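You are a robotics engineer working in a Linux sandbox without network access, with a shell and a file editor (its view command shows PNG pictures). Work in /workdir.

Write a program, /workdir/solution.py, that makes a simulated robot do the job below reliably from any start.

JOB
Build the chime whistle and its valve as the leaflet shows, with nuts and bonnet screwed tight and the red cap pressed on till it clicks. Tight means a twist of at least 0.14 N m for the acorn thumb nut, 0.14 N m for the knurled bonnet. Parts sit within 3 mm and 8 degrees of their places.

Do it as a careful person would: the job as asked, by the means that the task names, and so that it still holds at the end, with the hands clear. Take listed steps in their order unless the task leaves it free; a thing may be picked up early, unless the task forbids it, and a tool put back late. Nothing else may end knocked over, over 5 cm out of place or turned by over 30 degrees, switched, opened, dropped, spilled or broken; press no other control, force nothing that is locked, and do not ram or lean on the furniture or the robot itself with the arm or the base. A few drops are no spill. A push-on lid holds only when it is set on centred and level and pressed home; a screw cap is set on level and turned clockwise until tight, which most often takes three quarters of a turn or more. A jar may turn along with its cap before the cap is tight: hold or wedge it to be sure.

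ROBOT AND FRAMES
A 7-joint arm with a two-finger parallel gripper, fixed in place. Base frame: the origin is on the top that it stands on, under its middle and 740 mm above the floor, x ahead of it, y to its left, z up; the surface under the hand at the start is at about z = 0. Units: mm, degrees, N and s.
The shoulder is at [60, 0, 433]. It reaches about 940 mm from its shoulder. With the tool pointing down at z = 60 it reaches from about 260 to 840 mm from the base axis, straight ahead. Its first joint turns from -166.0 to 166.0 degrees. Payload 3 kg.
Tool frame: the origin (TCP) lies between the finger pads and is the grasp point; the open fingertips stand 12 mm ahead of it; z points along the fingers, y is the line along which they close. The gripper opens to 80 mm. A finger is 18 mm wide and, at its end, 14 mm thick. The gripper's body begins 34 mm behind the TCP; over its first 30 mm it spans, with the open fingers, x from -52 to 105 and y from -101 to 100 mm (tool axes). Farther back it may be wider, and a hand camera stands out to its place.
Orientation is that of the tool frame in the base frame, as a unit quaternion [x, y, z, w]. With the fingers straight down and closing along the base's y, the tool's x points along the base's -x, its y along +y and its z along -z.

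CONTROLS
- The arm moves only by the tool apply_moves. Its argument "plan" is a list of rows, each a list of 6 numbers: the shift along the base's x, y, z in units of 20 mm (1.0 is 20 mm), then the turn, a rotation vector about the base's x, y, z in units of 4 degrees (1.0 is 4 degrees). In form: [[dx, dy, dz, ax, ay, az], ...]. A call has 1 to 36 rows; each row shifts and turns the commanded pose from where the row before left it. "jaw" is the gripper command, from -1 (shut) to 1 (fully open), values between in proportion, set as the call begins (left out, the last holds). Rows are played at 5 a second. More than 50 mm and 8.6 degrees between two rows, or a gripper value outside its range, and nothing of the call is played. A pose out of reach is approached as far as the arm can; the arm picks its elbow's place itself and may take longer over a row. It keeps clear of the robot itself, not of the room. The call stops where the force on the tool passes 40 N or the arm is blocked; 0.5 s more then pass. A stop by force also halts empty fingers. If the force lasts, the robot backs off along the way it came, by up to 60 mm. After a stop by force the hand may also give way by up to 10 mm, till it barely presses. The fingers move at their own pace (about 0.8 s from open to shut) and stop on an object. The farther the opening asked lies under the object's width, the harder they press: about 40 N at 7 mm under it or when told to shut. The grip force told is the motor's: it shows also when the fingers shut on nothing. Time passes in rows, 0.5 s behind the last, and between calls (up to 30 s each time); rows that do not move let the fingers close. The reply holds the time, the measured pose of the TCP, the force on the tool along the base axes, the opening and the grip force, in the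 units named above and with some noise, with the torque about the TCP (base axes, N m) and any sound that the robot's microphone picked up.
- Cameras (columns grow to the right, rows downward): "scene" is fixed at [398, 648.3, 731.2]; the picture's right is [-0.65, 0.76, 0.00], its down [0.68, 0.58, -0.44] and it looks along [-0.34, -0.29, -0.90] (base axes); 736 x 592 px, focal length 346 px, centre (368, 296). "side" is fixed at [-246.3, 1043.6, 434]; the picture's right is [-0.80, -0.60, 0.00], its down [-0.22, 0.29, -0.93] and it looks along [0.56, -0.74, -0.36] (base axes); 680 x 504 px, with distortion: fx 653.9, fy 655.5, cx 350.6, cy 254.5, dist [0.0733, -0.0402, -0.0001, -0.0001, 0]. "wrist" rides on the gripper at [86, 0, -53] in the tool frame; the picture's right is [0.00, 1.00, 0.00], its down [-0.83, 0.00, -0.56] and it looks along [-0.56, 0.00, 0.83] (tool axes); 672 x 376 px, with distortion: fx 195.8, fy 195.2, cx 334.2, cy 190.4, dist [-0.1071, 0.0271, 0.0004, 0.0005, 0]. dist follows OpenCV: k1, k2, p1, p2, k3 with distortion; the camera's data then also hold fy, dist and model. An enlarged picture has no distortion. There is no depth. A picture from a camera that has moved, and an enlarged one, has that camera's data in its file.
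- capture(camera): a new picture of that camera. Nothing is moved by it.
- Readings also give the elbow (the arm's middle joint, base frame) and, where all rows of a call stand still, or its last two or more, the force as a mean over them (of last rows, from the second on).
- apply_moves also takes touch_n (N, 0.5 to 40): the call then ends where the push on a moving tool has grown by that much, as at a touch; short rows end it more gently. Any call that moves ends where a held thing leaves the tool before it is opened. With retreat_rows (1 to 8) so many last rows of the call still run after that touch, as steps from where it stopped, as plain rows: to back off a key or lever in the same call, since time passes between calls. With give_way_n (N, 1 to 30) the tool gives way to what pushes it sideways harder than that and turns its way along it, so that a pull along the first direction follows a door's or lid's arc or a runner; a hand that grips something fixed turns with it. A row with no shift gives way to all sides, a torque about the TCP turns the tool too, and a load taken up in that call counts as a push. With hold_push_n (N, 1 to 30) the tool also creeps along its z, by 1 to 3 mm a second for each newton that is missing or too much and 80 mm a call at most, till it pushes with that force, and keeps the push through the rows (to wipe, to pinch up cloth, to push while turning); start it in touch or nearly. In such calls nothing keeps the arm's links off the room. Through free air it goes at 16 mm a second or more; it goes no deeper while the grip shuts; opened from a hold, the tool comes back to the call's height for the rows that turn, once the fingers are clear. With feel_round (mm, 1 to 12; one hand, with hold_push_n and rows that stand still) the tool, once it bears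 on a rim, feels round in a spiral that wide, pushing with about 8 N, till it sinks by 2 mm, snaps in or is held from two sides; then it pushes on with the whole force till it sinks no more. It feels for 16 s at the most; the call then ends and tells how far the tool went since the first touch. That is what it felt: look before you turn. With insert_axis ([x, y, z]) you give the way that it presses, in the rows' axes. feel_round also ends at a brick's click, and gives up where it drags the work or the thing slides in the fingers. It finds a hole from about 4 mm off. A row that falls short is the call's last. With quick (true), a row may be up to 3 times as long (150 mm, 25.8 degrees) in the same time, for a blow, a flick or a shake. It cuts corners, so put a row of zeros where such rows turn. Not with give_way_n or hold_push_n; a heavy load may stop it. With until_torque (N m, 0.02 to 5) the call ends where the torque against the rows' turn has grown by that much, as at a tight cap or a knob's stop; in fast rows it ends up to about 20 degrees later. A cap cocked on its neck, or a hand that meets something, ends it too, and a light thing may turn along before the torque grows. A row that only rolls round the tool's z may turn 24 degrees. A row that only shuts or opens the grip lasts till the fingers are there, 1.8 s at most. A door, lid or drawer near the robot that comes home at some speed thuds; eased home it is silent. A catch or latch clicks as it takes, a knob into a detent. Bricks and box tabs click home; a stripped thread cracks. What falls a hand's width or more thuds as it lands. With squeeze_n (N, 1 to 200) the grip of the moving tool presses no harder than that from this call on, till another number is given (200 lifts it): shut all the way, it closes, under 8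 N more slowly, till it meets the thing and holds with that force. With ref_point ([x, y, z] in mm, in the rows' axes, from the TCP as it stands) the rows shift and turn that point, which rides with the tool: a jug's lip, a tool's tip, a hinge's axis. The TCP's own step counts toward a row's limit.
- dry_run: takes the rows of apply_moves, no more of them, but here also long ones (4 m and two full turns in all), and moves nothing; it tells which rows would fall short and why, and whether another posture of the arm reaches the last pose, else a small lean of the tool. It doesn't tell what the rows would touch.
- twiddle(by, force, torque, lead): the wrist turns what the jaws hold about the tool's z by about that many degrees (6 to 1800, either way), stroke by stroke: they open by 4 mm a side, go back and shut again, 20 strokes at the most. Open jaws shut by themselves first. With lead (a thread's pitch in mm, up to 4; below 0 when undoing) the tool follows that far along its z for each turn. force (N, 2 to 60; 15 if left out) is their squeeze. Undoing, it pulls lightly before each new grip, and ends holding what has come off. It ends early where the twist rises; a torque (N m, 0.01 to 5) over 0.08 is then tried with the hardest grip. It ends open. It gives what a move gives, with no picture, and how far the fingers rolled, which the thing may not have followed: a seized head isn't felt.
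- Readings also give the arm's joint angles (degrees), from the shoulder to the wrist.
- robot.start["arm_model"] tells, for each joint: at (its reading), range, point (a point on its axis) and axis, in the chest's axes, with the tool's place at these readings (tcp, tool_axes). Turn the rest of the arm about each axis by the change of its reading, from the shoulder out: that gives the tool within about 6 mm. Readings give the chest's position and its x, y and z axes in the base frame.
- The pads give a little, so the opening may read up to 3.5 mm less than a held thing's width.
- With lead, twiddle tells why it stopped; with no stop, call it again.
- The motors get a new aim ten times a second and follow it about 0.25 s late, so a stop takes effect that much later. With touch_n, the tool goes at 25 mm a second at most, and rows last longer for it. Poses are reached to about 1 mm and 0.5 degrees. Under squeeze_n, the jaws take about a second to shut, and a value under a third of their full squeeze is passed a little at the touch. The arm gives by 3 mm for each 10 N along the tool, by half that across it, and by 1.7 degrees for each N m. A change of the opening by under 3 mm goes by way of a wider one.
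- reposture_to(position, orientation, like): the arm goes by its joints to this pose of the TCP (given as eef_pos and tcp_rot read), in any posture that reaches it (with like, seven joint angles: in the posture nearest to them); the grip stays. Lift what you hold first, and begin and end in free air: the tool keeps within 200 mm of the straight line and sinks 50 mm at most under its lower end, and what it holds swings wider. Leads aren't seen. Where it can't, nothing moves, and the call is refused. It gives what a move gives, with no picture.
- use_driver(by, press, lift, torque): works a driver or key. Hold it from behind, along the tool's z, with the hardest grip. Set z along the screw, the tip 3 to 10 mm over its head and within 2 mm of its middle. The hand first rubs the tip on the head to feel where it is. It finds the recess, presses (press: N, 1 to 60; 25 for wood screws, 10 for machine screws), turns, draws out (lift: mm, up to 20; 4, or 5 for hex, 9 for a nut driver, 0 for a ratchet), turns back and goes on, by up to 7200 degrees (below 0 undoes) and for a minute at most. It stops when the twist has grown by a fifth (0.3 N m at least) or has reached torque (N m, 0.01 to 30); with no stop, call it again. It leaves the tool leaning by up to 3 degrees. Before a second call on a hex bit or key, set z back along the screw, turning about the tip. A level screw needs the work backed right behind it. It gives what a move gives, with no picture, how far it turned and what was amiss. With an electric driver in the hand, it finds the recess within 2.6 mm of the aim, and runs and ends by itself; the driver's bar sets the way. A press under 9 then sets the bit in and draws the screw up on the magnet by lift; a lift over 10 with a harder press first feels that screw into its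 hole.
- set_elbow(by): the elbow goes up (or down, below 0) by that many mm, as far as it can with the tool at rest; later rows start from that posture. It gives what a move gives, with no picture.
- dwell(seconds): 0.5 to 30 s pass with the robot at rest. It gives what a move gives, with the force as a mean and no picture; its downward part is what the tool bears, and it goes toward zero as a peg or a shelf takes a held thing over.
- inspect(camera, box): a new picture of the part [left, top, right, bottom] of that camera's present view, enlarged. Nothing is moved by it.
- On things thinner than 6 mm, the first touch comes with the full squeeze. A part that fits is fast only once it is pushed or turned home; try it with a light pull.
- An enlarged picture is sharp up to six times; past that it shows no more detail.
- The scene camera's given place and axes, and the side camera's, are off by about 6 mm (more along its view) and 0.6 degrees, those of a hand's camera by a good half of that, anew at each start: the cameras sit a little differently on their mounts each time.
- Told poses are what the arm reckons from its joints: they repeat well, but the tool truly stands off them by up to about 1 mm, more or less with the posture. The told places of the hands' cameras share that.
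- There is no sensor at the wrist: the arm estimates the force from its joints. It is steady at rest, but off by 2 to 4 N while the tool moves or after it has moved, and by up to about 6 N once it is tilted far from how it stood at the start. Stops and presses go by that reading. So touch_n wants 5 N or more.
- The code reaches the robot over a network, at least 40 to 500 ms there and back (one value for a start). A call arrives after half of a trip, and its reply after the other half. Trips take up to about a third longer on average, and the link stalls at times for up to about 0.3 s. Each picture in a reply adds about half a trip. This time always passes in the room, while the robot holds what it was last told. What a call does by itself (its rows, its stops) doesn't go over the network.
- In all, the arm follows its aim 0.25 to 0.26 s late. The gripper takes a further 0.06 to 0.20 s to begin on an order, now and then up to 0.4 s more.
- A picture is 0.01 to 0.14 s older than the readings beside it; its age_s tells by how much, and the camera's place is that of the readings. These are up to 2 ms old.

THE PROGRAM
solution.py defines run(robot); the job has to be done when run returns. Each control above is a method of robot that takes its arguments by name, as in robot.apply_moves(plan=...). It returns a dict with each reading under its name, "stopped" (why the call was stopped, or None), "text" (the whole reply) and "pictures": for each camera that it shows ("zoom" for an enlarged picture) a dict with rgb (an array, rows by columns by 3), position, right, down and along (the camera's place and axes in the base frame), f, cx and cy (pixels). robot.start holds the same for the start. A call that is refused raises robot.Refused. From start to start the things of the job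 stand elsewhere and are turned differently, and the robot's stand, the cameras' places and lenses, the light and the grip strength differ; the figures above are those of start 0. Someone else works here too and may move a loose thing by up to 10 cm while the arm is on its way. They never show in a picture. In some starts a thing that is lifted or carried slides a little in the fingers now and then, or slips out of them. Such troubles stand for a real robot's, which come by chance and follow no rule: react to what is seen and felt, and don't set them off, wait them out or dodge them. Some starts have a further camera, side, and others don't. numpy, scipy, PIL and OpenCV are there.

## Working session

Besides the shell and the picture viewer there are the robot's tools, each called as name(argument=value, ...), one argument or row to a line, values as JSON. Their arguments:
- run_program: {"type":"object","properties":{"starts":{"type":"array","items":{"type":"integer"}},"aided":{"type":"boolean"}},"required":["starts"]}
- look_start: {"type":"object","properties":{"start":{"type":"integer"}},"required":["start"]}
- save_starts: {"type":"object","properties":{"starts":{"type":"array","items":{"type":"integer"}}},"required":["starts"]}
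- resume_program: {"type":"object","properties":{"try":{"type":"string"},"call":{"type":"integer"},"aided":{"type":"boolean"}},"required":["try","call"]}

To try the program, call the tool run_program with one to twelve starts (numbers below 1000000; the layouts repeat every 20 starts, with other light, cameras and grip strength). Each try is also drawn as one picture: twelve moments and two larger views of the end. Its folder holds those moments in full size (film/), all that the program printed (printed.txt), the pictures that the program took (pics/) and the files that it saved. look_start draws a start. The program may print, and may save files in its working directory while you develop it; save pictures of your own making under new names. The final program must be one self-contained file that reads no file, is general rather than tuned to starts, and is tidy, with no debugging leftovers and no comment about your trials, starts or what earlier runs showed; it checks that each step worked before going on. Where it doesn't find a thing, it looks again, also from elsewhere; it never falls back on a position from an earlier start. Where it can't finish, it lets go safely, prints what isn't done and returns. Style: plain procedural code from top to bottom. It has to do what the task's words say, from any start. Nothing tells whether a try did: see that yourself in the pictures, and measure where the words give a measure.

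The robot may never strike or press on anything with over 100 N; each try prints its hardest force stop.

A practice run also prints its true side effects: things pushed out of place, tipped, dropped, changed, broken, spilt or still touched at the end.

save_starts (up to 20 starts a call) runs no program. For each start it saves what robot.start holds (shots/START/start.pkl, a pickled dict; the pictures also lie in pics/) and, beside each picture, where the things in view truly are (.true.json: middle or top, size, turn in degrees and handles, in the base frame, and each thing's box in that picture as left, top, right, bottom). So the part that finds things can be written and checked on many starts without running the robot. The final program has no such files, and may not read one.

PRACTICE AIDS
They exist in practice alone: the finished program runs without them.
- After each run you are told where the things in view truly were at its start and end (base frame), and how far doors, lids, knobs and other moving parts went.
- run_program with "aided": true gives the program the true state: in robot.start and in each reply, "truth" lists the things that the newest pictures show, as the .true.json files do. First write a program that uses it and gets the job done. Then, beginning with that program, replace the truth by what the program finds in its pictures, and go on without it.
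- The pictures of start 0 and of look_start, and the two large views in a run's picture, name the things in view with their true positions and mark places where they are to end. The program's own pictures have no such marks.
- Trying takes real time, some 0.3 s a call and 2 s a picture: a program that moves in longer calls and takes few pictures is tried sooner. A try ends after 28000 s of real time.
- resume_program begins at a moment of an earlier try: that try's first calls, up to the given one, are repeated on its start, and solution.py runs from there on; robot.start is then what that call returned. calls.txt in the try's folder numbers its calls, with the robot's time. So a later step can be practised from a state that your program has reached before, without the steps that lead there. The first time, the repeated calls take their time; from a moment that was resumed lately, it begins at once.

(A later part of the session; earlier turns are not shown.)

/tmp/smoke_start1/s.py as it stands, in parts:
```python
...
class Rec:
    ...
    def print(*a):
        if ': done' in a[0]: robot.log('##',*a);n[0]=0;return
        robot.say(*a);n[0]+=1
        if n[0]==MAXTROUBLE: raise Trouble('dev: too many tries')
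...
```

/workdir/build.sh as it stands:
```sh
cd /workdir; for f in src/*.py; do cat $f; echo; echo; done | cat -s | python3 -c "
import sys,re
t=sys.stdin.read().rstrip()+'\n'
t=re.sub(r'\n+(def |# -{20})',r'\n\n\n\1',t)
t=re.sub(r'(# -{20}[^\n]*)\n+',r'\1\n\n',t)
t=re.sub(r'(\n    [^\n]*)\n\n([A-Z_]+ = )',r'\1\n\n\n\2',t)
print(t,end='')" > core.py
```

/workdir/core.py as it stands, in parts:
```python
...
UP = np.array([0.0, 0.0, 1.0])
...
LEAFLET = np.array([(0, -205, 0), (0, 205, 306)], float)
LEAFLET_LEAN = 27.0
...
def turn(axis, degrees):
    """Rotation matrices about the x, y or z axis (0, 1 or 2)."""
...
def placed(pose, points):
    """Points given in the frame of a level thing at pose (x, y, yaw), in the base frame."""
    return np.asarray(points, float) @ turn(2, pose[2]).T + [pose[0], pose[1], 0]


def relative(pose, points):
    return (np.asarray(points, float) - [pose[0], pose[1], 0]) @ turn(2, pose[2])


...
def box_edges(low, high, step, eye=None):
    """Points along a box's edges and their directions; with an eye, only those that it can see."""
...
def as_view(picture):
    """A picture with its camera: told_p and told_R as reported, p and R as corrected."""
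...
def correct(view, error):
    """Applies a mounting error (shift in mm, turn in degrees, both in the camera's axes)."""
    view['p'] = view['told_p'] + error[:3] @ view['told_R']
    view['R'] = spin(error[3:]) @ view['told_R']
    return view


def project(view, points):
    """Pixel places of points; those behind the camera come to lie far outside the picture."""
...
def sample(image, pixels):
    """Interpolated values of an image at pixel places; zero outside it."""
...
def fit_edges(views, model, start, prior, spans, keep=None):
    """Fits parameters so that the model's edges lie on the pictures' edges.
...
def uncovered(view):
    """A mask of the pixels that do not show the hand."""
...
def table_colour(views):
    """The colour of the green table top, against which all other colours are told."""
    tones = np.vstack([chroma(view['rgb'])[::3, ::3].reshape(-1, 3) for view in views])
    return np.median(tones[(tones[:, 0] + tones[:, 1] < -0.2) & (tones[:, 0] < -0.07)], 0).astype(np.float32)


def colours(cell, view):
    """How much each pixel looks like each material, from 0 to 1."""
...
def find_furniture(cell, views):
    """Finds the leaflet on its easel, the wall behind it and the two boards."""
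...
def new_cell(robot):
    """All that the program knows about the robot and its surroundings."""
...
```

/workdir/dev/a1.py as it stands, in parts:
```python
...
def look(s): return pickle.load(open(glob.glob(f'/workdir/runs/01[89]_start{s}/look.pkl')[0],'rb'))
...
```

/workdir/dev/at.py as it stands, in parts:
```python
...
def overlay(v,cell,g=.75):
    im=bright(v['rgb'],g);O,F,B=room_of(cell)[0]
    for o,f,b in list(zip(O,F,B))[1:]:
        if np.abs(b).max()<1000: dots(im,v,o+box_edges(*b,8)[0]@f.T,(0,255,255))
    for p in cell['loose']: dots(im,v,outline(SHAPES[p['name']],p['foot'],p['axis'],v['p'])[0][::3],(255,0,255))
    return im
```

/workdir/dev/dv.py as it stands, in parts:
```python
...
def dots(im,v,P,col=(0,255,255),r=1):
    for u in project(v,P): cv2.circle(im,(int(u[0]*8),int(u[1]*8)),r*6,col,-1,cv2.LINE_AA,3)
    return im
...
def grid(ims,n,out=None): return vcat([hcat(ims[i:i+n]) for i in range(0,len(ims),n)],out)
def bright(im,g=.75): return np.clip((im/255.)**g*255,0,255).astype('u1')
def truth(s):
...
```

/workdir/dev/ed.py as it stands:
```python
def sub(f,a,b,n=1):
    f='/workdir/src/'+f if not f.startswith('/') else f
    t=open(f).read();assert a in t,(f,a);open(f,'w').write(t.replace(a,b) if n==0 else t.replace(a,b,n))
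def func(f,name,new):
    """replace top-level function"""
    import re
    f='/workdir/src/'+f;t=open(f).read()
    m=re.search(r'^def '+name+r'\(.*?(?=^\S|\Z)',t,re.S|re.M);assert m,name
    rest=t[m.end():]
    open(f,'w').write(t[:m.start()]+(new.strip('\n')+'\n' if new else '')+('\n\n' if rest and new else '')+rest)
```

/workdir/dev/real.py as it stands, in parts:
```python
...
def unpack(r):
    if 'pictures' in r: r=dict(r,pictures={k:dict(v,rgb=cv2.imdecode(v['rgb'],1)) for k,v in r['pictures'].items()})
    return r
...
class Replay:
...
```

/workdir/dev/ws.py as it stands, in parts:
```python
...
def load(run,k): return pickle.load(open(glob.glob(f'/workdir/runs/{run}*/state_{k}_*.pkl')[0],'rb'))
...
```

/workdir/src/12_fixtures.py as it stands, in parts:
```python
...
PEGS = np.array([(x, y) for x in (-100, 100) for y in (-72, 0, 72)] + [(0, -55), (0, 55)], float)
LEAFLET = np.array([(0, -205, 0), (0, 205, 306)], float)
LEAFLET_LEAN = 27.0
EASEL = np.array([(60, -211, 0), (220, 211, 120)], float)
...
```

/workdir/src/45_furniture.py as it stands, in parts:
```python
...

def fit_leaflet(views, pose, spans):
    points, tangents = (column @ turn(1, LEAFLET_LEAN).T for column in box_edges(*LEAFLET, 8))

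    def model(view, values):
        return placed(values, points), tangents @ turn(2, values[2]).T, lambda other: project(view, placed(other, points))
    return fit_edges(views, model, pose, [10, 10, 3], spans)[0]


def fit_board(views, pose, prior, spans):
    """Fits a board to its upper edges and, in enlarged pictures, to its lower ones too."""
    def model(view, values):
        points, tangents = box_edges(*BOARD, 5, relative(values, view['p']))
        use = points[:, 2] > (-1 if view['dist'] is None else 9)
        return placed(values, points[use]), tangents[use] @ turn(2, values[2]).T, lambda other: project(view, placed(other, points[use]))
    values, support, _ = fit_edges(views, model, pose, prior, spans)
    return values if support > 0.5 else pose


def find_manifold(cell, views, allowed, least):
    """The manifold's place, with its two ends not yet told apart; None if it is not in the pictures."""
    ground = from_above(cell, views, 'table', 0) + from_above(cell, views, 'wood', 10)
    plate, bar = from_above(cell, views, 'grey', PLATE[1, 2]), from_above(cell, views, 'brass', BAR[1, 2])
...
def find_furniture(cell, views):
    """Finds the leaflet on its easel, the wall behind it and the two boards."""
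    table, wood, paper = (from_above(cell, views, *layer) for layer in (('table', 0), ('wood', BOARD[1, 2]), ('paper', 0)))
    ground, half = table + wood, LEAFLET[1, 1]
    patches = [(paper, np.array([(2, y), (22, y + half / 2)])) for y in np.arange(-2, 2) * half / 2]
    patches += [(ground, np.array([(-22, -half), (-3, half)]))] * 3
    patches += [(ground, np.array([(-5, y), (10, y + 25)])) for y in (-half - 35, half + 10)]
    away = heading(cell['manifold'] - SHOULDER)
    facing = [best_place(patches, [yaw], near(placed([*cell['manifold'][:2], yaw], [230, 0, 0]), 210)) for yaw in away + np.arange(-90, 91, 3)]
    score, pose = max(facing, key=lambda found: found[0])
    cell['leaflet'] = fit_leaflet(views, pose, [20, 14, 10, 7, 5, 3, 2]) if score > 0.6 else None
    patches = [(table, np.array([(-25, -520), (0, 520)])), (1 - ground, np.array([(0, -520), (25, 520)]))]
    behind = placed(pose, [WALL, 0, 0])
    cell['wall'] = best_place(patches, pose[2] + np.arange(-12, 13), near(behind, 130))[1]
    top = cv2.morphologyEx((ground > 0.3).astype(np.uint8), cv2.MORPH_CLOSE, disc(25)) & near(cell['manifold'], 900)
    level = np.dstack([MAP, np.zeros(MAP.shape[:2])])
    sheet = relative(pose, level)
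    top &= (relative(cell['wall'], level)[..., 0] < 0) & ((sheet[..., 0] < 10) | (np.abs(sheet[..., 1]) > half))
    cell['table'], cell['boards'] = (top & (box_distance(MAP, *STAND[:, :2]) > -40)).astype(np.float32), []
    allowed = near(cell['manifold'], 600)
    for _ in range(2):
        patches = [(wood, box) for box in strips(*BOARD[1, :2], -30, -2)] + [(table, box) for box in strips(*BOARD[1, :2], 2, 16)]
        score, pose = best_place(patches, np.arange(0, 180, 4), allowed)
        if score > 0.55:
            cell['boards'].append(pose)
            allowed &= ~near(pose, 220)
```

```bash
cd /workdir && cat dev/real.py dev/dv.py dev/pl.py; dev/py - <<'E'
from dv import *
F=pickle.load(open('/workdir/dev/furn.pkl','rb'))
for s in range(20):
    if s not in F: print(s,'none');continue
    m=[t for t in truth(s) if t['name']=='manifold'][0]
    f=F[s];print(s,f['leaflet'],'wall',relative(f['leaflet'],f['wall']*[1,1,0])[0].round(),round(f['wall'][2]-f['leaflet'][2],1),'man',relative(f['leaflet'],m['centre'])[:2].round(),round((m['yaw']-f['leaflet'][2])%360),[relative(f['leaflet'],b*[1,1,0])[:2].round() for b in f['boards']],'base',relative(f['leaflet'],np.zeros(3))[:2].round())
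E
```

```text
"""traced, recorded runs; Replay plays a record back"""
import sys,os;sys.path.insert(0,'/workdir/dev')
from dv import *
def pack(r):
    r=dict(r)
    if 'pictures' in r: r['pictures']={k:dict(v,rgb=cv2.imencode('.png',np.asarray(v['rgb']))[1]) for k,v in r['pictures'].items() if k in('wrist','zoom')}
    return r
def unpack(r):
    if 'pictures' in r: r=dict(r,pictures={k:dict(v,rgb=cv2.imdecode(v['rgb'],1)) for k,v in r['pictures'].items()})
    return r
class Rec:
    def __init__(s,robot,n=0):
        s.robot=robot;s.start=robot.start;s.Refused=robot.Refused;s.n=n;s.t=0;s.f=open('rec.pkl','wb');pickle.dump(('start',{},pack(robot.start)),s.f)
    def __getattr__(s,control):
        def call(**a):
            try: r=getattr(s.robot,control)(**a)
            except s.Refused as e: pickle.dump((control,a,str(e)),s.f);s.log('REFUSED',control,e);raise
            s.n+=1;s.t=r.get('time',s.t);pickle.dump((control,a,pack(r) if control in('capture','inspect') else {k:v for k,v in r.items() if k!='pictures'}),s.f);s.f.flush()
            b={k:(round(v,2) if k=='jaw' else v if k!='plan' else f'{len(v)}x{(np.sum(v,0)*[20,20,20,4,4,4]).round(1)}') for k,v in a.items() if k not in('orientation','position','like','camera')}
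            s.log(s.n,control[:7],*[f'{k}={v}' for k,v in b.items()],'->',*[f'{k[:3]}={r[k]}' for k in('time','eef_pos','force','wrist_torque','opening','joint angles') if k in r])
            rest=r.get('text','').split('chest axes')[-1].split('\n')[1:] if 'eef_pos' in r else []
            if rest: s.log('    TEXT',' | '.join(rest)[:300])
            return r
        return call
    def log(s,*a):
        with open('trace.txt','a') as f: print(*a,file=f)
    def say(s,*a): print(f'[{s.n} {s.t:.0f}s]',*a);s.log('##',*a)
class Replay:
    class Refused(Exception): pass
    class End(BaseException): pass
    def __init__(s,run,upto=10**9):
        s.f=open(glob.glob(f'/workdir/runs/{run}*/rec.pkl')[0] if '/' not in run else run,'rb');s.start=unpack(pickle.load(s.f)[2]);s.n=0;s.upto=upto;s.t=0;s.truth=s.start.get('truth')
    def __getattr__(s,control):
        def call(**a):
            if s.n>=s.upto: raise Replay.End
            try: c,b,r=pickle.load(s.f)
            except EOFError: raise Replay.End
            if c!=control: print('DIVERGED',s.n,c,control);raise Replay.End
            if isinstance(r,str): raise s.Refused(r)
            s.n+=1;s.t=r.get('time',s.t);s.truth=r.get('truth',s.truth);return unpack(r)
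        return call
    def log(s,*a): pass
    def say(s,*a): print(f'[{s.n} {s.t:.0f}s]',*a)
def records(run):
    f=open(glob.glob(f'/workdir/runs/{run}*/rec.pkl')[0],'rb');out=[]
    while True:
        try: c,a,r=pickle.load(f)
        except EOFError: return out
        if not isinstance(r,str): out.append((c,a,r))
def snapshot(cell,tag): pickle.dump({k:v for k,v in cell.items() if k not in('robot',)},open(f'state_{tag}.pkl','wb'))
def play(robot,ks=None,budget=1e9,tries=20):
    """core.run on a subset of the steps, with snapshots"""
    co=core.carry_out;t0=time.time();n=[0]
    def pr(*a):
        if ': done' in a[0]: robot.log('##',*a);n[0]=0;return
        robot.say(*a);n[0]+=1
        if n[0]==tries: raise Trouble('dev: too many tries')
    core.print=pr
    def carry(cell,step):
        k=[s['title'] for s in STEPS].index(step['title'])
        if ks is not None and k not in ks: return
        if time.time()-t0>budget: raise Trouble('dev: out of time')
        if isinstance(robot,Rec): snapshot(cell,f'{k}_{robot.n}')
        co(cell,step)
    core.carry_out=carry
    try: core.run(robot)
    except Replay.End: pass
    finally: core.carry_out=co
    robot.say('end, real',round(time.time()-t0),'cpu',round(time.process_time()))
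import sys,pickle,json,time,glob; sys.path.insert(0,'/workdir'); sys.path.insert(0,'/workdir/dev')
from core import *
import core
from rect import hcat,vcat
from base import load,shot
np.set_printoptions(precision=2,suppress=True,linewidth=170)
def rs(i,s=.7): return cv2.resize(i,None,fx=s,fy=s,interpolation=cv2.INTER_AREA)
def dots(im,v,P,col=(0,255,255),r=1):
    for u in project(v,P): cv2.circle(im,(int(u[0]*8),int(u[1]*8)),r*6,col,-1,cv2.LINE_AA,3)
    return im
def txt(im,t,y=14,col=(255,255,0),x=3): cv2.putText(im,str(t),(int(x),int(y)),0,.45,col,1,cv2.LINE_AA);return im
def grid(ims,n,out=None): return vcat([hcat(ims[i:i+n]) for i in range(0,len(ims),n)],out)
def bright(im,g=.75): return np.clip((im/255.)**g*255,0,255).astype('u1')
def truth(s):
    d={}
    for c in ('scene','wrist','side'):
        try:
            for t in json.load(open(f'/workdir/shots/{s}/pics/000_{c}.true.json'))['things']: d[(t['name'],tuple(t['centre']))]=t
        except FileNotFoundError: pass
    out=[]
    for t in d.values():
        n=t['name'].replace('whistle ','').replace('steam ','').replace('valve ','').replace('acorn thumb ','').replace('knurled ','')
        out.append(dict(t,name=n,centre=np.array(t['centre'])))
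    return out
import sys;sys.path.insert(0,'/workdir/dev')
from mock import *
def world(lay,k,seed=0,lying=0):
    m=Mock(lay,seed,0,lying);cell=core.new_cell(m);w=m.w
    cell.update(manifold=w['manifold'].copy(),wall=w['wall'],leaflet=w['leaflet'],boards=list(w['boards']))
    cell['joints']=np.array([0,0,0,150,0,30,0.])
    for st in STEPS[:k]:
        p=[q for q in w['loose'] if q['name']==st['name']][0];w['loose']=[q for q in w['loose'] if q is not p]
        for c in (cell,w): core.enter_built(c,st,st.get('tight',st['home']))
    cell['loose']=[dict(p,merit=.8) for p in w['loose']];return m,cell
if __name__=='__main__':
  for lay in eval(sys.argv[1]):
    out=[]
    for k in eval(sys.argv[2]):
        m,cell=world(lay,k,0,float(sys.argv[3]) if len(sys.argv)>3 else 0);st=STEPS[k];p=[q for q in cell['loose'] if q['name']==st['name']][0]
        t=time.time();pl=plan_pick(cell,p,st);t=time.time()-t
        s=f"{k}:{'L' if p['axis'][2]<.9 else ''}"+(f"{pl['key'][0]}/{pl['cost']:.0f}" if pl else 'NONE')+f'({t:.0f}s)'*(t>2)
        if 'tight' in st:
            t=time.time();ps=plan_strokes(cell,st);s+=f"[{ps and ps['span']} {time.time()-t:.0f}s]"
        out.append(s)
    print(lay,*out,flush=True)
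0 [454.18 304.78  -0.89] wall 223.0 2.6 man [-100.   -5.] 278 [array([-139.,  283.]), array([-125., -297.])] base [-449. -312.]
1 [ 457.05 -190.1   -44.74] wall 225.0 -0.3 man [-120.   18.] 271 [array([-158., -284.]), array([-135.,  296.])] base [-458. -187.]
2 [ 535.38 -119.74  -44.25] wall 221.0 0.0 man [-206.   33.] 2 [array([-146., -317.]), array([-138.,  298.])] base [-467. -288.]
3 [455.57 296.52   0.13] wall 219.0 0.5 man [-146.   68.] 1 [array([-151., -281.]), array([-140.,  294.])] base [-456. -295.]
4 [ 534.38 -124.22  -44.74] wall 223.0 -0.7 man [-160.  -37.] 17 [array([-145., -286.]), array([-143.,  301.])] base [-467. -288.]
5 [ 405.02 -470.59  -91.37] wall 222.0 1.6 man [-163.   -4.] 271 [array([-139., -298.]), array([-152.,  281.])] base [-461. -416.]
6 [454.49 195.33   0.03] wall 220.0 0.3 man [-84.   9.] 278 [array([-135., -285.]), array([-139.,  295.])] base [-455. -195.]
7 [ 315.24 -462.36  -90.28] wall 218.0 0.3 man [-132.  -16.] 270 [array([-174.,  294.]), array([-141., -306.])] base [-461. -317.]
8 [463.73 342.61   2.2 ] wall 216.0 -1.4 man [-180.   18.] 15 [array([-148., -227.]), array([-130.,  353.])] base [-477. -325.]
9 [ 548.21 -109.47  -45.29] wall 218.0 1.2 man [-149.   -5.] 103 [array([-138., -304.]), array([-145.,  279.])] base [-463. -313.]
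10 [ 532.16 -120.29  -44.74] wall 231.0 -0.4 man [-230.   20.] 184 [array([-151., -276.]), array([-138.,  300.])] base [-463. -289.]
11 [ 463.05 -182.91  -43.84] wall 220.0 -0.3 man [-151.    5.] 270 [array([-137., -287.]), array([-136.,  296.])] base [-461. -189.]
12 [ 503.76 -159.14  -43.48] wall 215.0 -1.0 man [-191.   85.] 180 [array([-141.,  348.]), array([-156., -249.])] base [-475. -231.]
13 [ 453.56 -393.1    -0.18] wall 221.0 0.1 man [-191.   -8.] 341 [array([-139.,  283.]), array([-158., -317.])] base [-455.  392.]
14 none
15 none
16 [ 536.99 -117.57  -42.91] wall 215.0 -1.7 man [-187.   33.] 344 [array([-159., -280.]), array([-130.,  299.])] base [-473. -279.]
17 none
18 [597.9  -45.85 -44.82] wall 220.0 -0.0 man [-125.   10.] 270 [array([-141., -280.]), array([-136.,  296.])] base [-456. -389.]
19 none
```

```bash
cd /workdir && cat > dev/lf.py <<'E'
from at import *
def survey_views():
    out={}
    for s in range(20):
        try:
            d=pickle.load(open(f'/workdir/runs/018_start{s}/look.pkl' if s<12 else f'/workdir/runs/019_start{s}/all.pkl','rb'))
        except Exception as e: continue
        V=(d['views'] if isinstance(d,dict) else d[1] if isinstance(d,tuple) else d)[:3];out[f'L{s}']=(s,V)
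    for d in sorted(glob.glob('/workdir/runs/02*')):
        run=os.path.basename(d)
        if not os.path.exists(d+'/rec.pkl') or run[:3]=='021': continue
        rb=Replay(run);cell=new_cell(rb);V=[];op=80
        try:
          while len(V)<3:
            c,a,r=pickle.load(rb.f)
            if c=='capture':
                v=as_view(unpack(r)['pictures']['wrist']);o,ax=cell['mount'];R=v['told_R'].T@ax;v['tool']=(v['told_p']-R@o,R,80);V.append(v)
        except EOFError: continue
        out[run]=(int(run.split('start')[1])%20,V)
    return out
if __name__=='__main__':
    S=survey_views()
    S={k:(s,[{q:v[q] for q in('rgb','p','R','told_p','told_R','f','c','dist','tool')} for v in V]) for k,(s,V) in S.items()}
    pickle.dump(S,open('/tmp/surveys.pkl','wb'));print(list(S))
E
dev/py dev/lf.py; dev/py - <<'E'
from at import *
S=pickle.load(open('/tmp/surveys.pkl','rb'));ims=[]
for k in ('L8','L12','024_start108'):
    s,V=S[k];m=[t for t in truth(s) if t['name']=='manifold'][0];cell=dict(manifold=np.array([*m['centre'][:2],m['yaw']],float),green=table_colour(V),loose=[],built=[])
    find_furniture(cell,V);print(k,cell['leaflet'])
    c=placed(cell['leaflet'],[50,0,100]);o=np.argsort([np.linalg.norm(project(v,c)-v['c']) for v in V])[:2]
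    ims+=[overlay(V[i],cell,1) for i in o]
grid(ims,2,'/tmp/a.png')
E
```

```text
['L0', 'L1', 'L2', 'L3', 'L4', 'L5', 'L6', 'L7', 'L8', 'L9', 'L10', 'L11', 'L13', 'L16', 'L18', '020_start12', '020_start20', '020_start21', '020_start31', '023_start100', '023_start101', '023_start111', '023_start113', '024_start100', '024_start102', '024_start108', '024_start111', '025_start102', '025_start108', '025_start111', '025_start120']
L8 [463.73 342.61   2.2 ]Traceback (most recent call last):
  File "<stdin>", line 4, in <module>
KeyError: 'L12'
```

View /tmp/a.png

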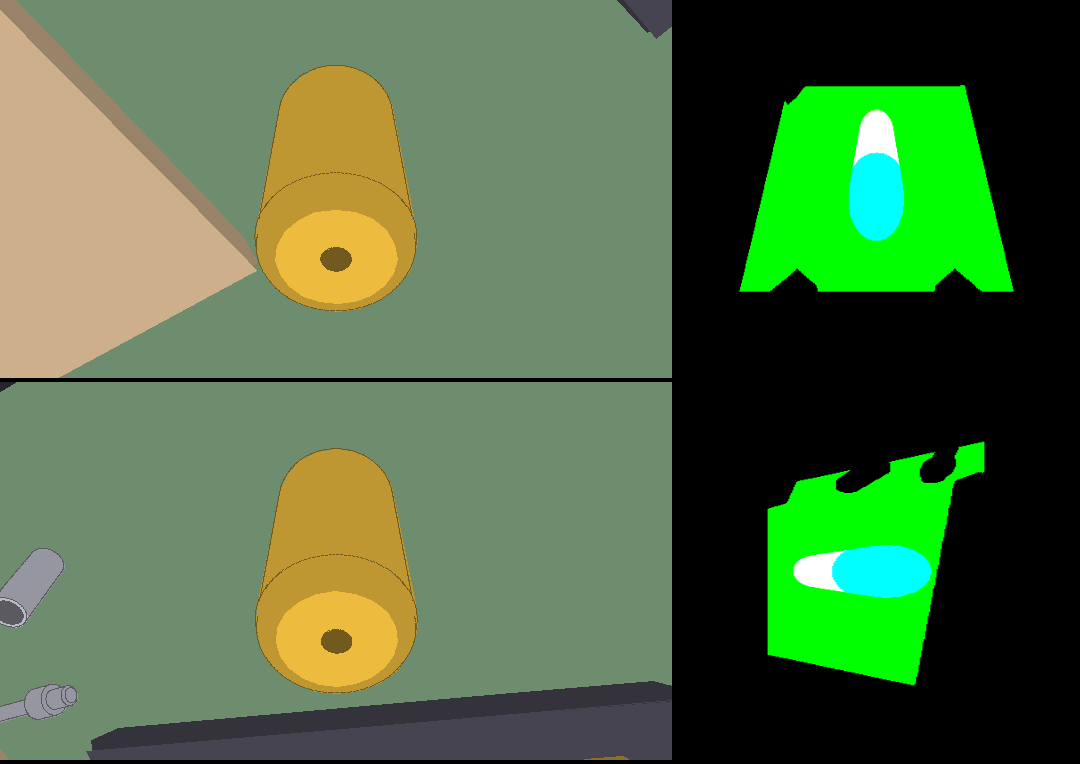

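```bash
cd /workdir && dev/py - <<'E'
from at import *
S=pickle.load(open('/tmp/surveys.pkl','rb'));ims=[]
for k in ('L8','020_start12','024_start108'):
    s,V=S[k];m=[t for t in truth(s) if t['name']=='manifold'][0];cell=dict(manifold=np.array([*m['centre'][:2],m['yaw']],float),green=table_colour(V),loose=[],built=[])
    find_furniture(cell,V);print(k,cell['leaflet'])
    c=placed(cell['leaflet'],[50,0,100]);o=np.argsort([np.linalg.norm(project(v,c)-v['c']) for v in V])[:2]
    ims+=[overlay(V[i],cell,1) for i in o]
grid(ims,2,'/tmp/a.png')
E
```

```text
L8 [463.73 342.61   2.2 ]
020_start12 [ 504.12 -160.94  -43.53]
024_start108 [464.24 345.82   0.9 ]
```

View /tmp/a.png

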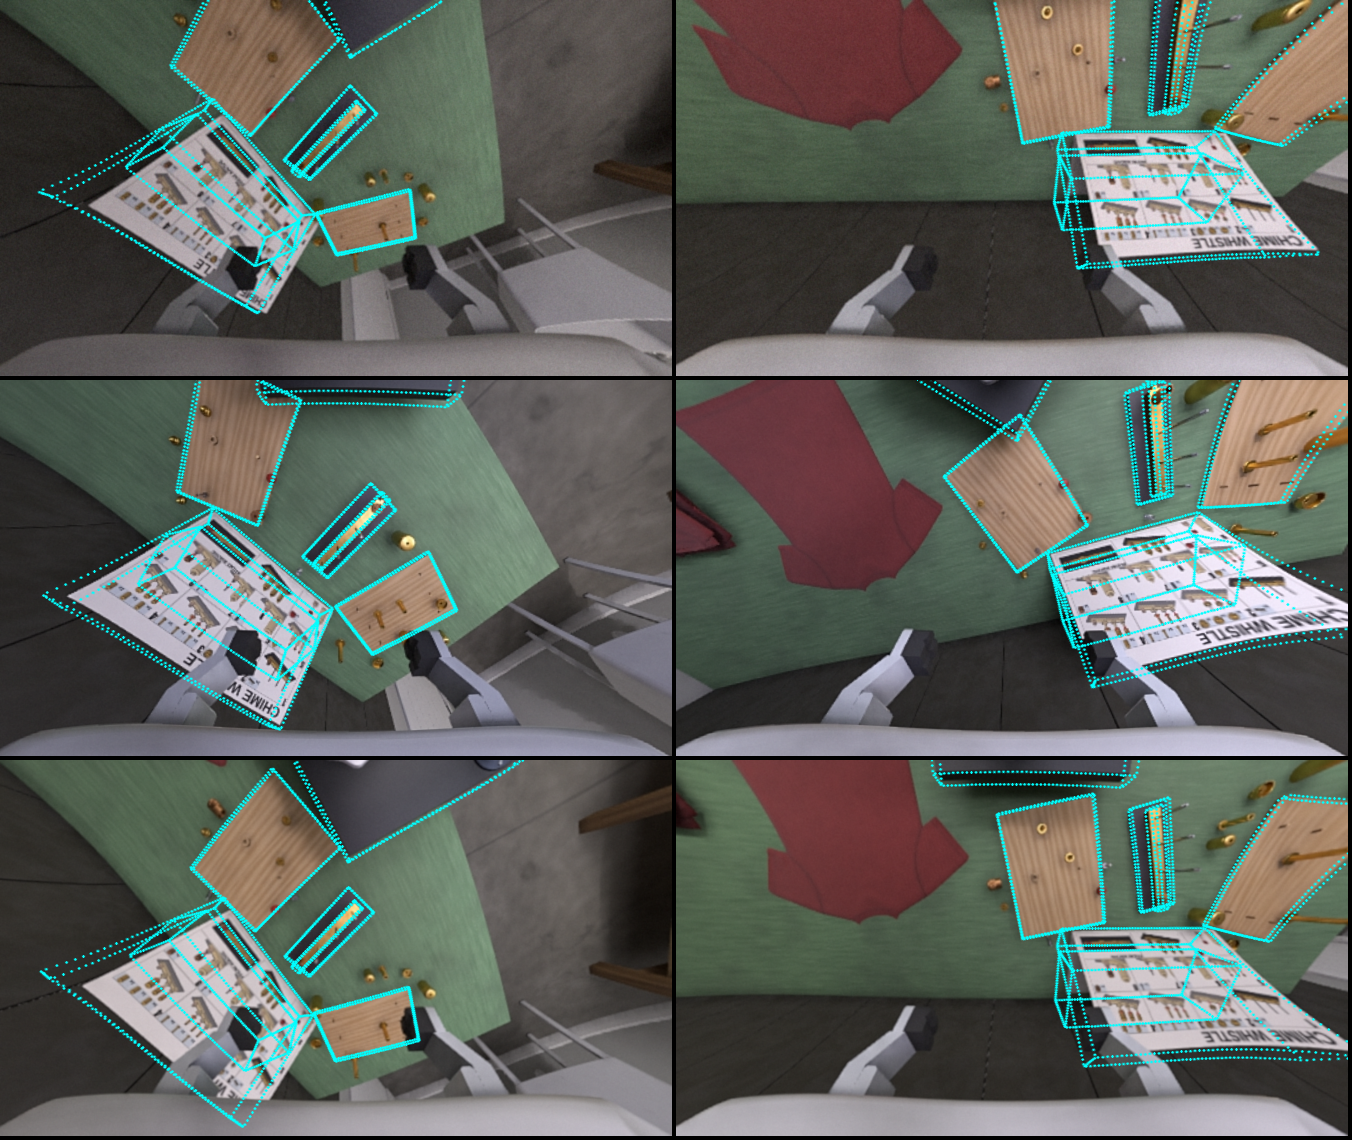

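```bash
cd /workdir && dev/py - <<'E'
from ed import *
func('45_furniture.py','fit_leaflet','''
def fit_leaflet(views, pose, spans):
    points, tangents = (column @ turn(1, LEAFLET_LEAN).T for column in box_edges(*LEAFLET, 8))

    def model(view, values):
        return placed(values, points), tangents @ turn(2, values[2]).T, lambda other: project(view, placed(other, points))
    return fit_edges(views, model, pose, [10, 10, 3], spans)[0]


def paper_contrast(cell, views, pose):
    """How much more paper there is just inside the leaflet's border than just outside it."""
    border = box_edges(*LEAFLET, 8)[0]
    outward = np.isclose(border, LEAFLET[1]) * 1.0 - np.isclose(border, LEAFLET[0])
    inside, outside = (placed(pose, (border + step * outward) @ turn(1, LEAFLET_LEAN).T) for step in (-5, 7))
    total = 0
    for view in views:
        pixels = project(view, np.array([inside, outside]))
        paper = sample(colours(cell, view)['paper'], pixels)
        total += np.dot(paper[0] - paper[1], sample(uncovered(view), pixels).min(0))
    return total
''')
sub('45_furniture.py',"""    cell['leaflet'] = fit_leaflet(views, pose, [20, 14, 10, 7, 5, 3, 2]) if score > 0.6 else None
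""","""    if score > 0.6:
        fits = [fit_leaflet(views, pose + turn(2, pose[2])[:, 1] * shift, [14, 10, 7, 5, 3, 2]) for shift in range(-60, 61, 20)]
        pose = cell['leaflet'] = max(fits, key=lambda fit: paper_contrast(cell, views, fit))
""")
E
sh build.sh; dev/py - <<'E'
from at import *
S=pickle.load(open('/tmp/surveys.pkl','rb'));ims=[];F=pickle.load(open('dev/furn.pkl','rb'))
for k,(s,V) in sorted(S.items(),key=lambda x:x[1][0]):
    m=[t for t in truth(s) if t['name']=='manifold'][0];cell=dict(manifold=np.array([*m['centre'][:2],m['yaw']],float),green=table_colour(V),loose=[],built=[],leaflet=None)
    t=time.time();find_furniture(cell,V);L=cell['leaflet']
    print(s,k,L,'old',relative(L,F[s]['leaflet']*[1,1,0])[:2].round(),'contrast',[round(paper_contrast(cell,V,L+turn(2,L[2])[:,1]*d)) for d in (-30,-10,0,10,30)],'wall',relative(L,cell['wall']*[1,1,0])[0].round(),round(time.time()-t,1))
    for v in V: v.pop('colours',0);v.pop('gradients',0)
E
```

```text
0 L0 [456.28 288.98   0.33] old [-2. 16.] contrast [304, 330, 425, 429, 290] wall 223.0 3.1
0 020_start20 [452.99 294.     1.39] old [ 1. 11.] contrast [293, 313, 554, 322, 261] wall 229.0 3.1
0 023_start100 [455.32 297.04   1.46] old [-1.  8.] contrast [292, 334, 523, 335, 257] wall 227.0 3.2
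0 024_start100 [455.31 297.07   1.45] old [-1.  8.] contrast [292, 334, 523, 335, 257] wall 227.0 2.8
0 025_start120 [459.91 292.62   0.97] old [-6. 12.] contrast [291, 302, 521, 406, 268] wall 228.0 3.0
1 L1 [ 457.55 -189.58  -44.62] old [ 0. -1.] contrast [346, 348, 541, 508, 338] wall 220.0 3.5
1 020_start21 [ 460.2  -185.57  -43.74] old [ 1. -5.] contrast [302, 285, 517, 393, 262] wall 225.0 3.1
1 023_start101 [ 473.15 -177.81  -45.71] old [ -2. -20.] contrast [372, 559, 518, 371, 346] wall 223.0 3.3
2 L2 [ 535.38 -119.74  -44.25] old [-0.  0.] contrast [378, 395, 567, 509, 386] wall 221.0 3.2
2 024_start102 [ 537.23 -114.5   -45.06] old [ 2. -5.] contrast [387, 454, 522, 447, 363] wall 222.0 3.2
2 025_start102 [ 537.08 -114.42  -45.04] old [ 3. -5.] contrast [387, 454, 523, 444, 360] wall 222.0 3.1
3 L3 [455.53 296.57   0.15] old [ 0. -0.] contrast [284, 296, 460, 413, 292] wall 219.0 3.2
4 L4 [ 534.36 -124.21  -44.73] old [0. 0.] contrast [341, 347, 493, 492, 354] wall 220.0 3.3
5 L5 [ 423.8 -471.5  -91.8] old [ -0. -19.] contrast [277, 326, 363, 278, 258] wall 223.0 3.1
6 L6 [454.45 195.4    0.1 ] old [ 0. -0.] contrast [286, 313, 504, 395, 285] wall 220.0 3.3
7 L7 [ 315.48 -462.36  -90.32] old [-0. -0.] contrast [242, 234, 329, 396, 251] wall 223.0 3.1
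8 L8 [462.64 374.68   2.32] old [ -0. -32.] contrast [327, 406, 505, 398, 321] wall 217.0 3.2
8 024_start108 [464.7  370.63   1.52] old [ -2. -28.] contrast [315, 375, 483, 387, 303] wall 217.0 3.2
8 025_start108 [464.78 370.61   1.57] old [ -2. -28.] contrast [313, 370, 479, 388, 301] wall 217.0 3.2
9 L9 [ 548.03 -109.67  -45.24] old [-0.  0.] contrast [373, 425, 572, 456, 359] wall 221.0 3.3
10 L10 [ 532.05 -120.43  -44.7 ] old [-0.  0.] contrast [293, 302, 420, 437, 298] wall 227.0 3.5
11 L11 [ 463.1  -182.84  -43.86] old [ 0. -0.] contrast [327, 361, 525, 439, 316] wall 223.0 3.5
11 020_start31 [ 473.78 -179.07  -45.18] old [ -5. -10.] contrast [386, 530, 514, 385, 353] wall 231.0 3.6
11 023_start111 [ 463.49 -195.13  -43.52] old [-9.  9.] contrast [272, 301, 437, 428, 296] wall 219.0 3.5
11 024_start111 [ 463.39 -195.06  -43.42] old [-9.  9.] contrast [269, 295, 434, 424, 291] wall 223.0 3.5
11 025_start111 [ 463.47 -195.06  -43.55] old [-9.  9.] contrast [271, 298, 432, 428, 295] wall 219.0 3.2
12 020_start12 [ 505.55 -158.53  -43.45] old [-1. -2.] contrast [352, 336, 530, 448, 329] wall 214.0 3.2
13 L13 [ 453.56 -393.1    -0.18] old [ 0. -0.] contrast [297, 356, 499, 297, 295] wall 221.0 2.9
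13 023_start113 [ 461.25 -392.54   -0.33] old [-8. -1.] contrast [267, 358, 446, 266, 271] wall 228.0 2.8
16 L16 [ 533.86 -122.64  -45.88] old [-1.  6.] contrast [269, 274, 387, 339, 293] wall 220.0 3.2
18 L18 [598.02 -45.71 -44.82] old [ 0. -0.] contrast [362, 340, 571, 464, 334] wall 216.0 3.0
```

```bash
cd /workdir && dev/py - <<'E'
from at import *
S=pickle.load(open('/tmp/surveys.pkl','rb'));ims=[]
for k in ('L0','L5','023_start101','L7'):
    s,V=S[k];m=[t for t in truth(s) if t['name']=='manifold'][0];cell=dict(manifold=np.array([*m['centre'][:2],m['yaw']],float),green=table_colour(V),loose=[],built=[])
    find_furniture(cell,V);print(k,cell['leaflet'])
    c=placed(cell['leaflet'],[50,0,100]);o=np.argsort([np.linalg.norm(project(v,c)-v['c']) for v in V])[:2]
    ims+=[dots(V[i]['rgb'].copy(),V[i],placed(cell['leaflet'],box_edges(*LEAFLET,14)[0]@turn(1,LEAFLET_LEAN).T),(255,0,0)) for i in o]
grid(ims,2,'/tmp/a.png')
E
```

```text
L0 [456.28 288.98   0.33]
L5 [ 423.8 -471.5  -91.8]
023_start101 [ 473.15 -177.81  -45.71]
L7 [ 315.48 -462.36  -90.32]
```

View /tmp/a.png

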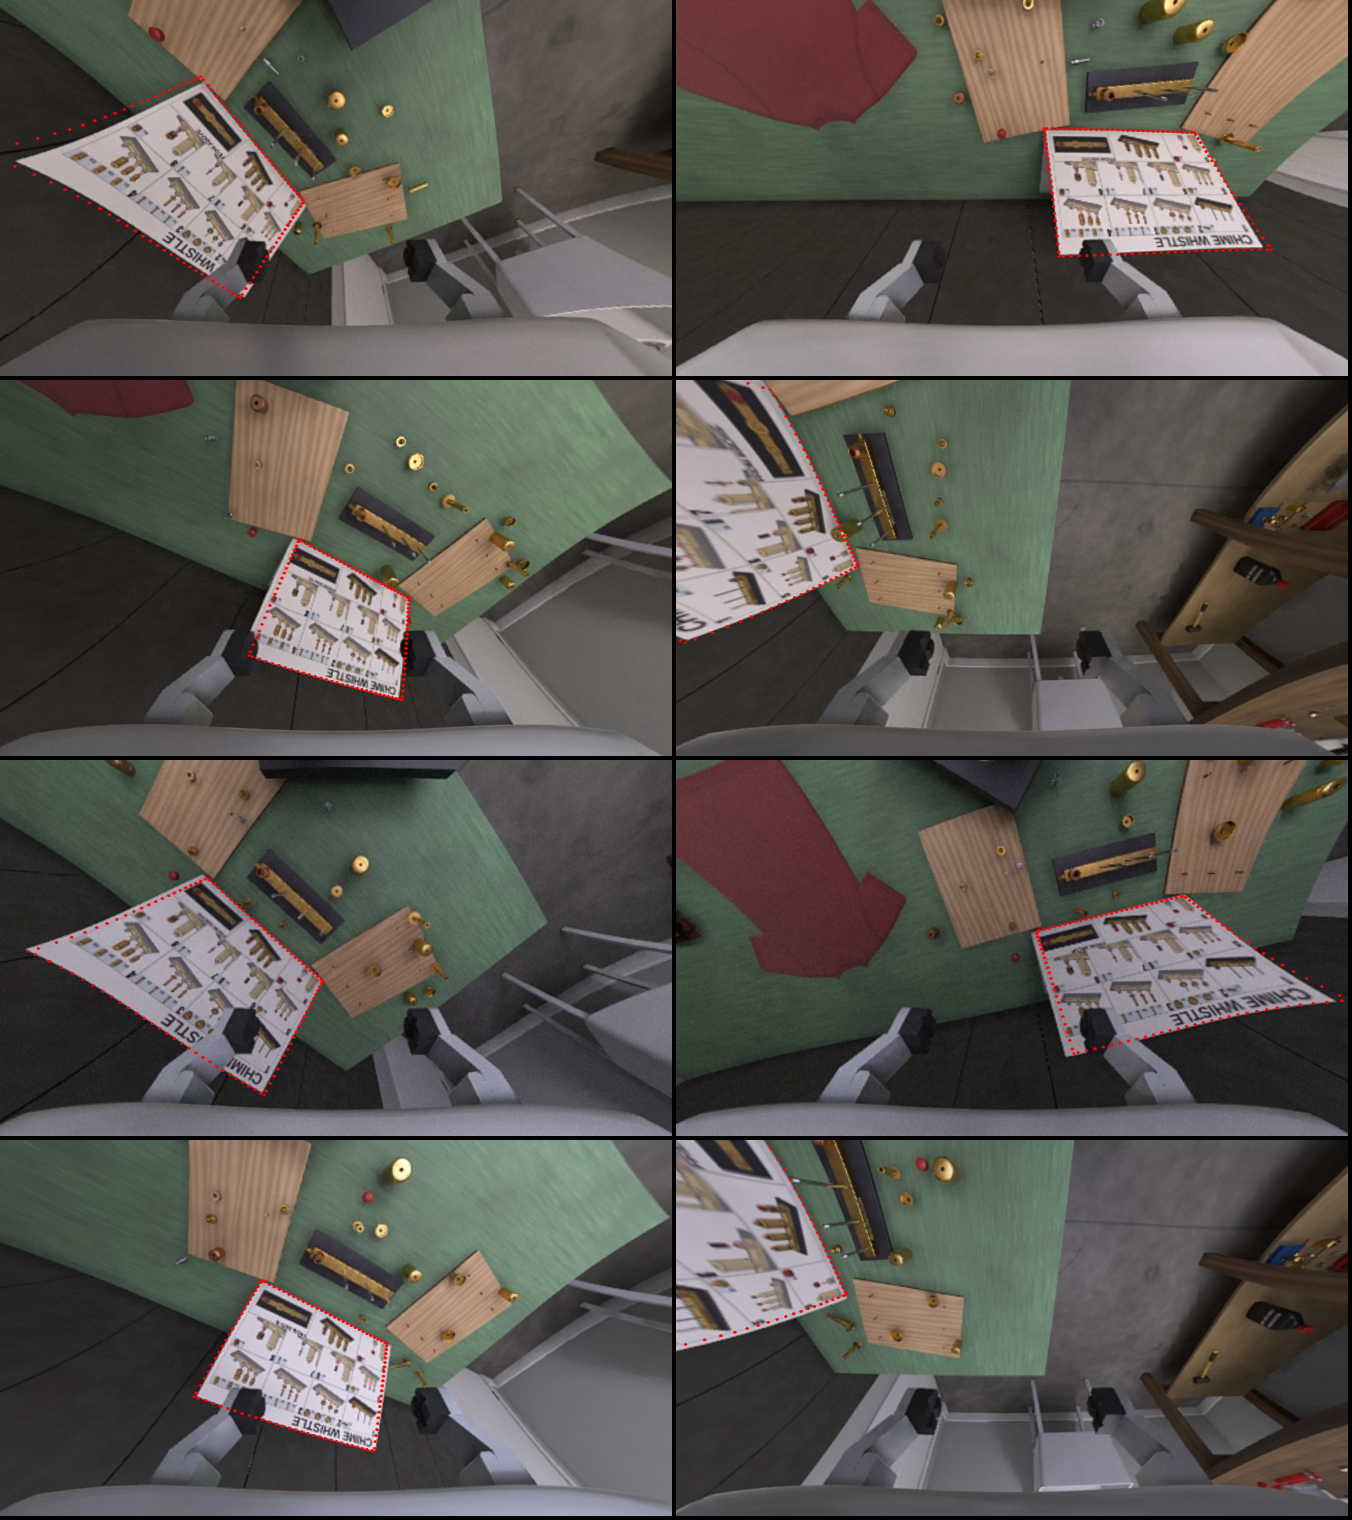

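```bash
cd /workdir && dev/py - <<'E'
from at import *
S=pickle.load(open('/tmp/surveys.pkl','rb'));ims=[]
for k,(s,V) in sorted(S.items(),key=lambda x:x[1][0]):
    f=sorted(glob.glob(f'runs/{k}/state_*.pkl'))
    if not f: continue
    st=pickle.load(open(f[0],'rb'));cell=dict(manifold=st['manifold'],green=table_colour(V),loose=[],built=[],leaflet=None)
    find_furniture(cell,V);L0=cell['leaflet']
    for v in V: correct(v,st['error'])
    L=fit_leaflet(V,L0,[7,5,3,2])
    P,T=box_edges(*LEAFLET,8)
    def pts(x): return placed(x[:3],(P*[1,1+x[3]/205,1+x[4]/306])@turn(1,LEAFLET_LEAN+x[5]).T+x[6]*UP)
    def model(view,x): return pts(x),T@turn(1,LEAFLET_LEAN).T@turn(2,x[2]).T,lambda o:project(view,pts(o))
    x,sup,err=fit_edges(V,model,np.append(L,[0,0,0,0]),[10,10,3,6,10,3,4],[7,5,4,3,2,2,1.5])
    print(k,L0,L,x,round(sup,2),round(paper_contrast(cell,V,L)))
    for v in V: v.pop('colours',0);v.pop('gradients',0)
E
```

```text
020_start20 [452.99 294.     1.39] [457.19 292.32   0.94] [456.61 300.49   0.06   7.61  -2.     3.2    3.25] 0.91 586
023_start100 [455.49 296.66   1.48] [457.56 294.37   0.93] [456.61 302.45   0.22   7.76  -1.86   3.22   2.91] 0.92 572
024_start100 [455.51 296.67   1.47] [458.13 293.59   0.8 ] [457.26 302.05   0.12   7.91  -1.69   3.18   2.71] 0.92 570
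025_start120 [459.91 292.62   0.97] [457.95 291.44   0.89] [457.62 299.96   0.06   7.83  -1.94   3.18   2.44] 0.92 574
020_start21 [ 462.14 -183.05  -44.14] [ 461.66 -190.    -44.76] [ 464.61 -183.34  -44.75    6.74   -2.11    2.94    2.98] 0.96 518
023_start101 [ 473.16 -177.81  -45.72] [ 472.7  -176.9   -45.52] [ 463.86 -179.96  -44.85    6.87   -3.92    3.37    5.6 ] 0.9 497
024_start102 [ 537.22 -114.51  -45.06] [ 532.32 -117.45  -44.46] [ 535.08 -109.92  -44.92    7.45   -1.84    3.29    3.79] 0.95 502
025_start102 [ 537.08 -114.42  -45.04] [ 532.36 -117.16  -44.42] [ 535.19 -109.69  -44.88    7.54   -1.99    3.37    3.68] 0.95 501
024_start108 [464.68 370.64   1.48] [462.3  369.04   1.4 ] [459.13 376.06   1.46   7.53  -1.8    3.25   3.26] 0.94 483
025_start108 [464.72 370.69   1.6 ] [461.68 369.89   1.56] [458.52 376.71   1.59   7.41  -1.85   3.26   3.4 ] 0.94 480
020_start31 [ 459.96 -192.65  -43.82] [ 460.46 -188.47  -44.81] [ 465.48 -181.52  -45.      8.63    0.17    2.96    0.2 ] 0.94 517
023_start111 [ 473.32 -181.85  -45.47] [ 468.87 -178.95  -45.52] [ 463.27 -180.91  -44.76    6.79   -2.95    3.33    3.98] 0.9 584
024_start111 [ 463.4  -195.06  -43.42] [ 460.4  -188.01  -44.9 ] [ 462.89 -180.96  -44.72    6.62   -3.5     3.39    4.67] 0.91 502
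025_start111 [ 463.47 -195.06  -43.56] [ 459.82 -188.19  -45.04] [ 462.76 -181.35  -44.88    6.6    -3.13    3.36    3.98] 0.91 510
020_start12 [ 504.61 -160.06  -43.38] [ 503.77 -159.13  -43.48] [ 504.85 -152.26  -43.61    6.17   -3.85    3.26    5.86] 0.92 494
023_start113 [ 461.25 -392.54   -0.33] [ 458.88 -392.69   -0.24] [ 456.46 -400.49    0.      7.76   -0.41    2.93    2.17] 0.97 476
```

```bash
cd /workdir && dev/py - <<'E'
from ed import *
sub('12_fixtures.py',"LEAFLET = np.array([(0, -205, 0), (0, 205, 306)], float)\nLEAFLET_LEAN = 27.0","LEAFLET = np.array([(0, -212.5, 2), (0, 212.5, 307)], float)\nLEAFLET_LEAN = 30.0")
E
sh build.sh; dev/py - <<'E'
from at import *
S=pickle.load(open('/tmp/surveys.pkl','rb'));ims=[]
for k in ('020_start20','023_start113'):
    s,V=S[k];st=pickle.load(open(sorted(glob.glob(f'runs/{k}/state_*.pkl'))[0],'rb'));cell=dict(manifold=st['manifold'],green=table_colour(V),loose=[],built=[],leaflet=None)
    for v in V: correct(v,st['error'])
    find_furniture(cell,V);L=cell['leaflet'];print(L,relative(L,cell['wall']*[1,1,0]),[relative(L,v['p']) for v in V])
    y,z=np.meshgrid(np.arange(-900,500,2.) if s==0 else np.arange(-500,900,2.),np.arange(350,-50,-2.))
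    for d in (220,):
        for v in V:
            im=sample(v['rgb'],project(v,placed(L,np.dstack([0*y+d,y,z]))));ims.append(bright(np.clip(im*3.,0,255),1))
grid([ims[i] for i in (0,3,1,4,2,5)],2,'/tmp/a.png')
E
```

```text
[455.98 300.65   0.07] [ 233.86 -125.93    0.  ] [array([-257.4 ,  -60.08,  505.25]), array([-119.05, -301.47,  505.35]), array([-258.8 , -540.34,  505.16])]
[ 455.99 -400.42   -0.15] [233.92  36.03   0.  ] [array([-257.31,  159.24,  502.61]), array([-118.92,  401.26,  502.71]), array([-259.94,  641.7 ,  502.31])]
```

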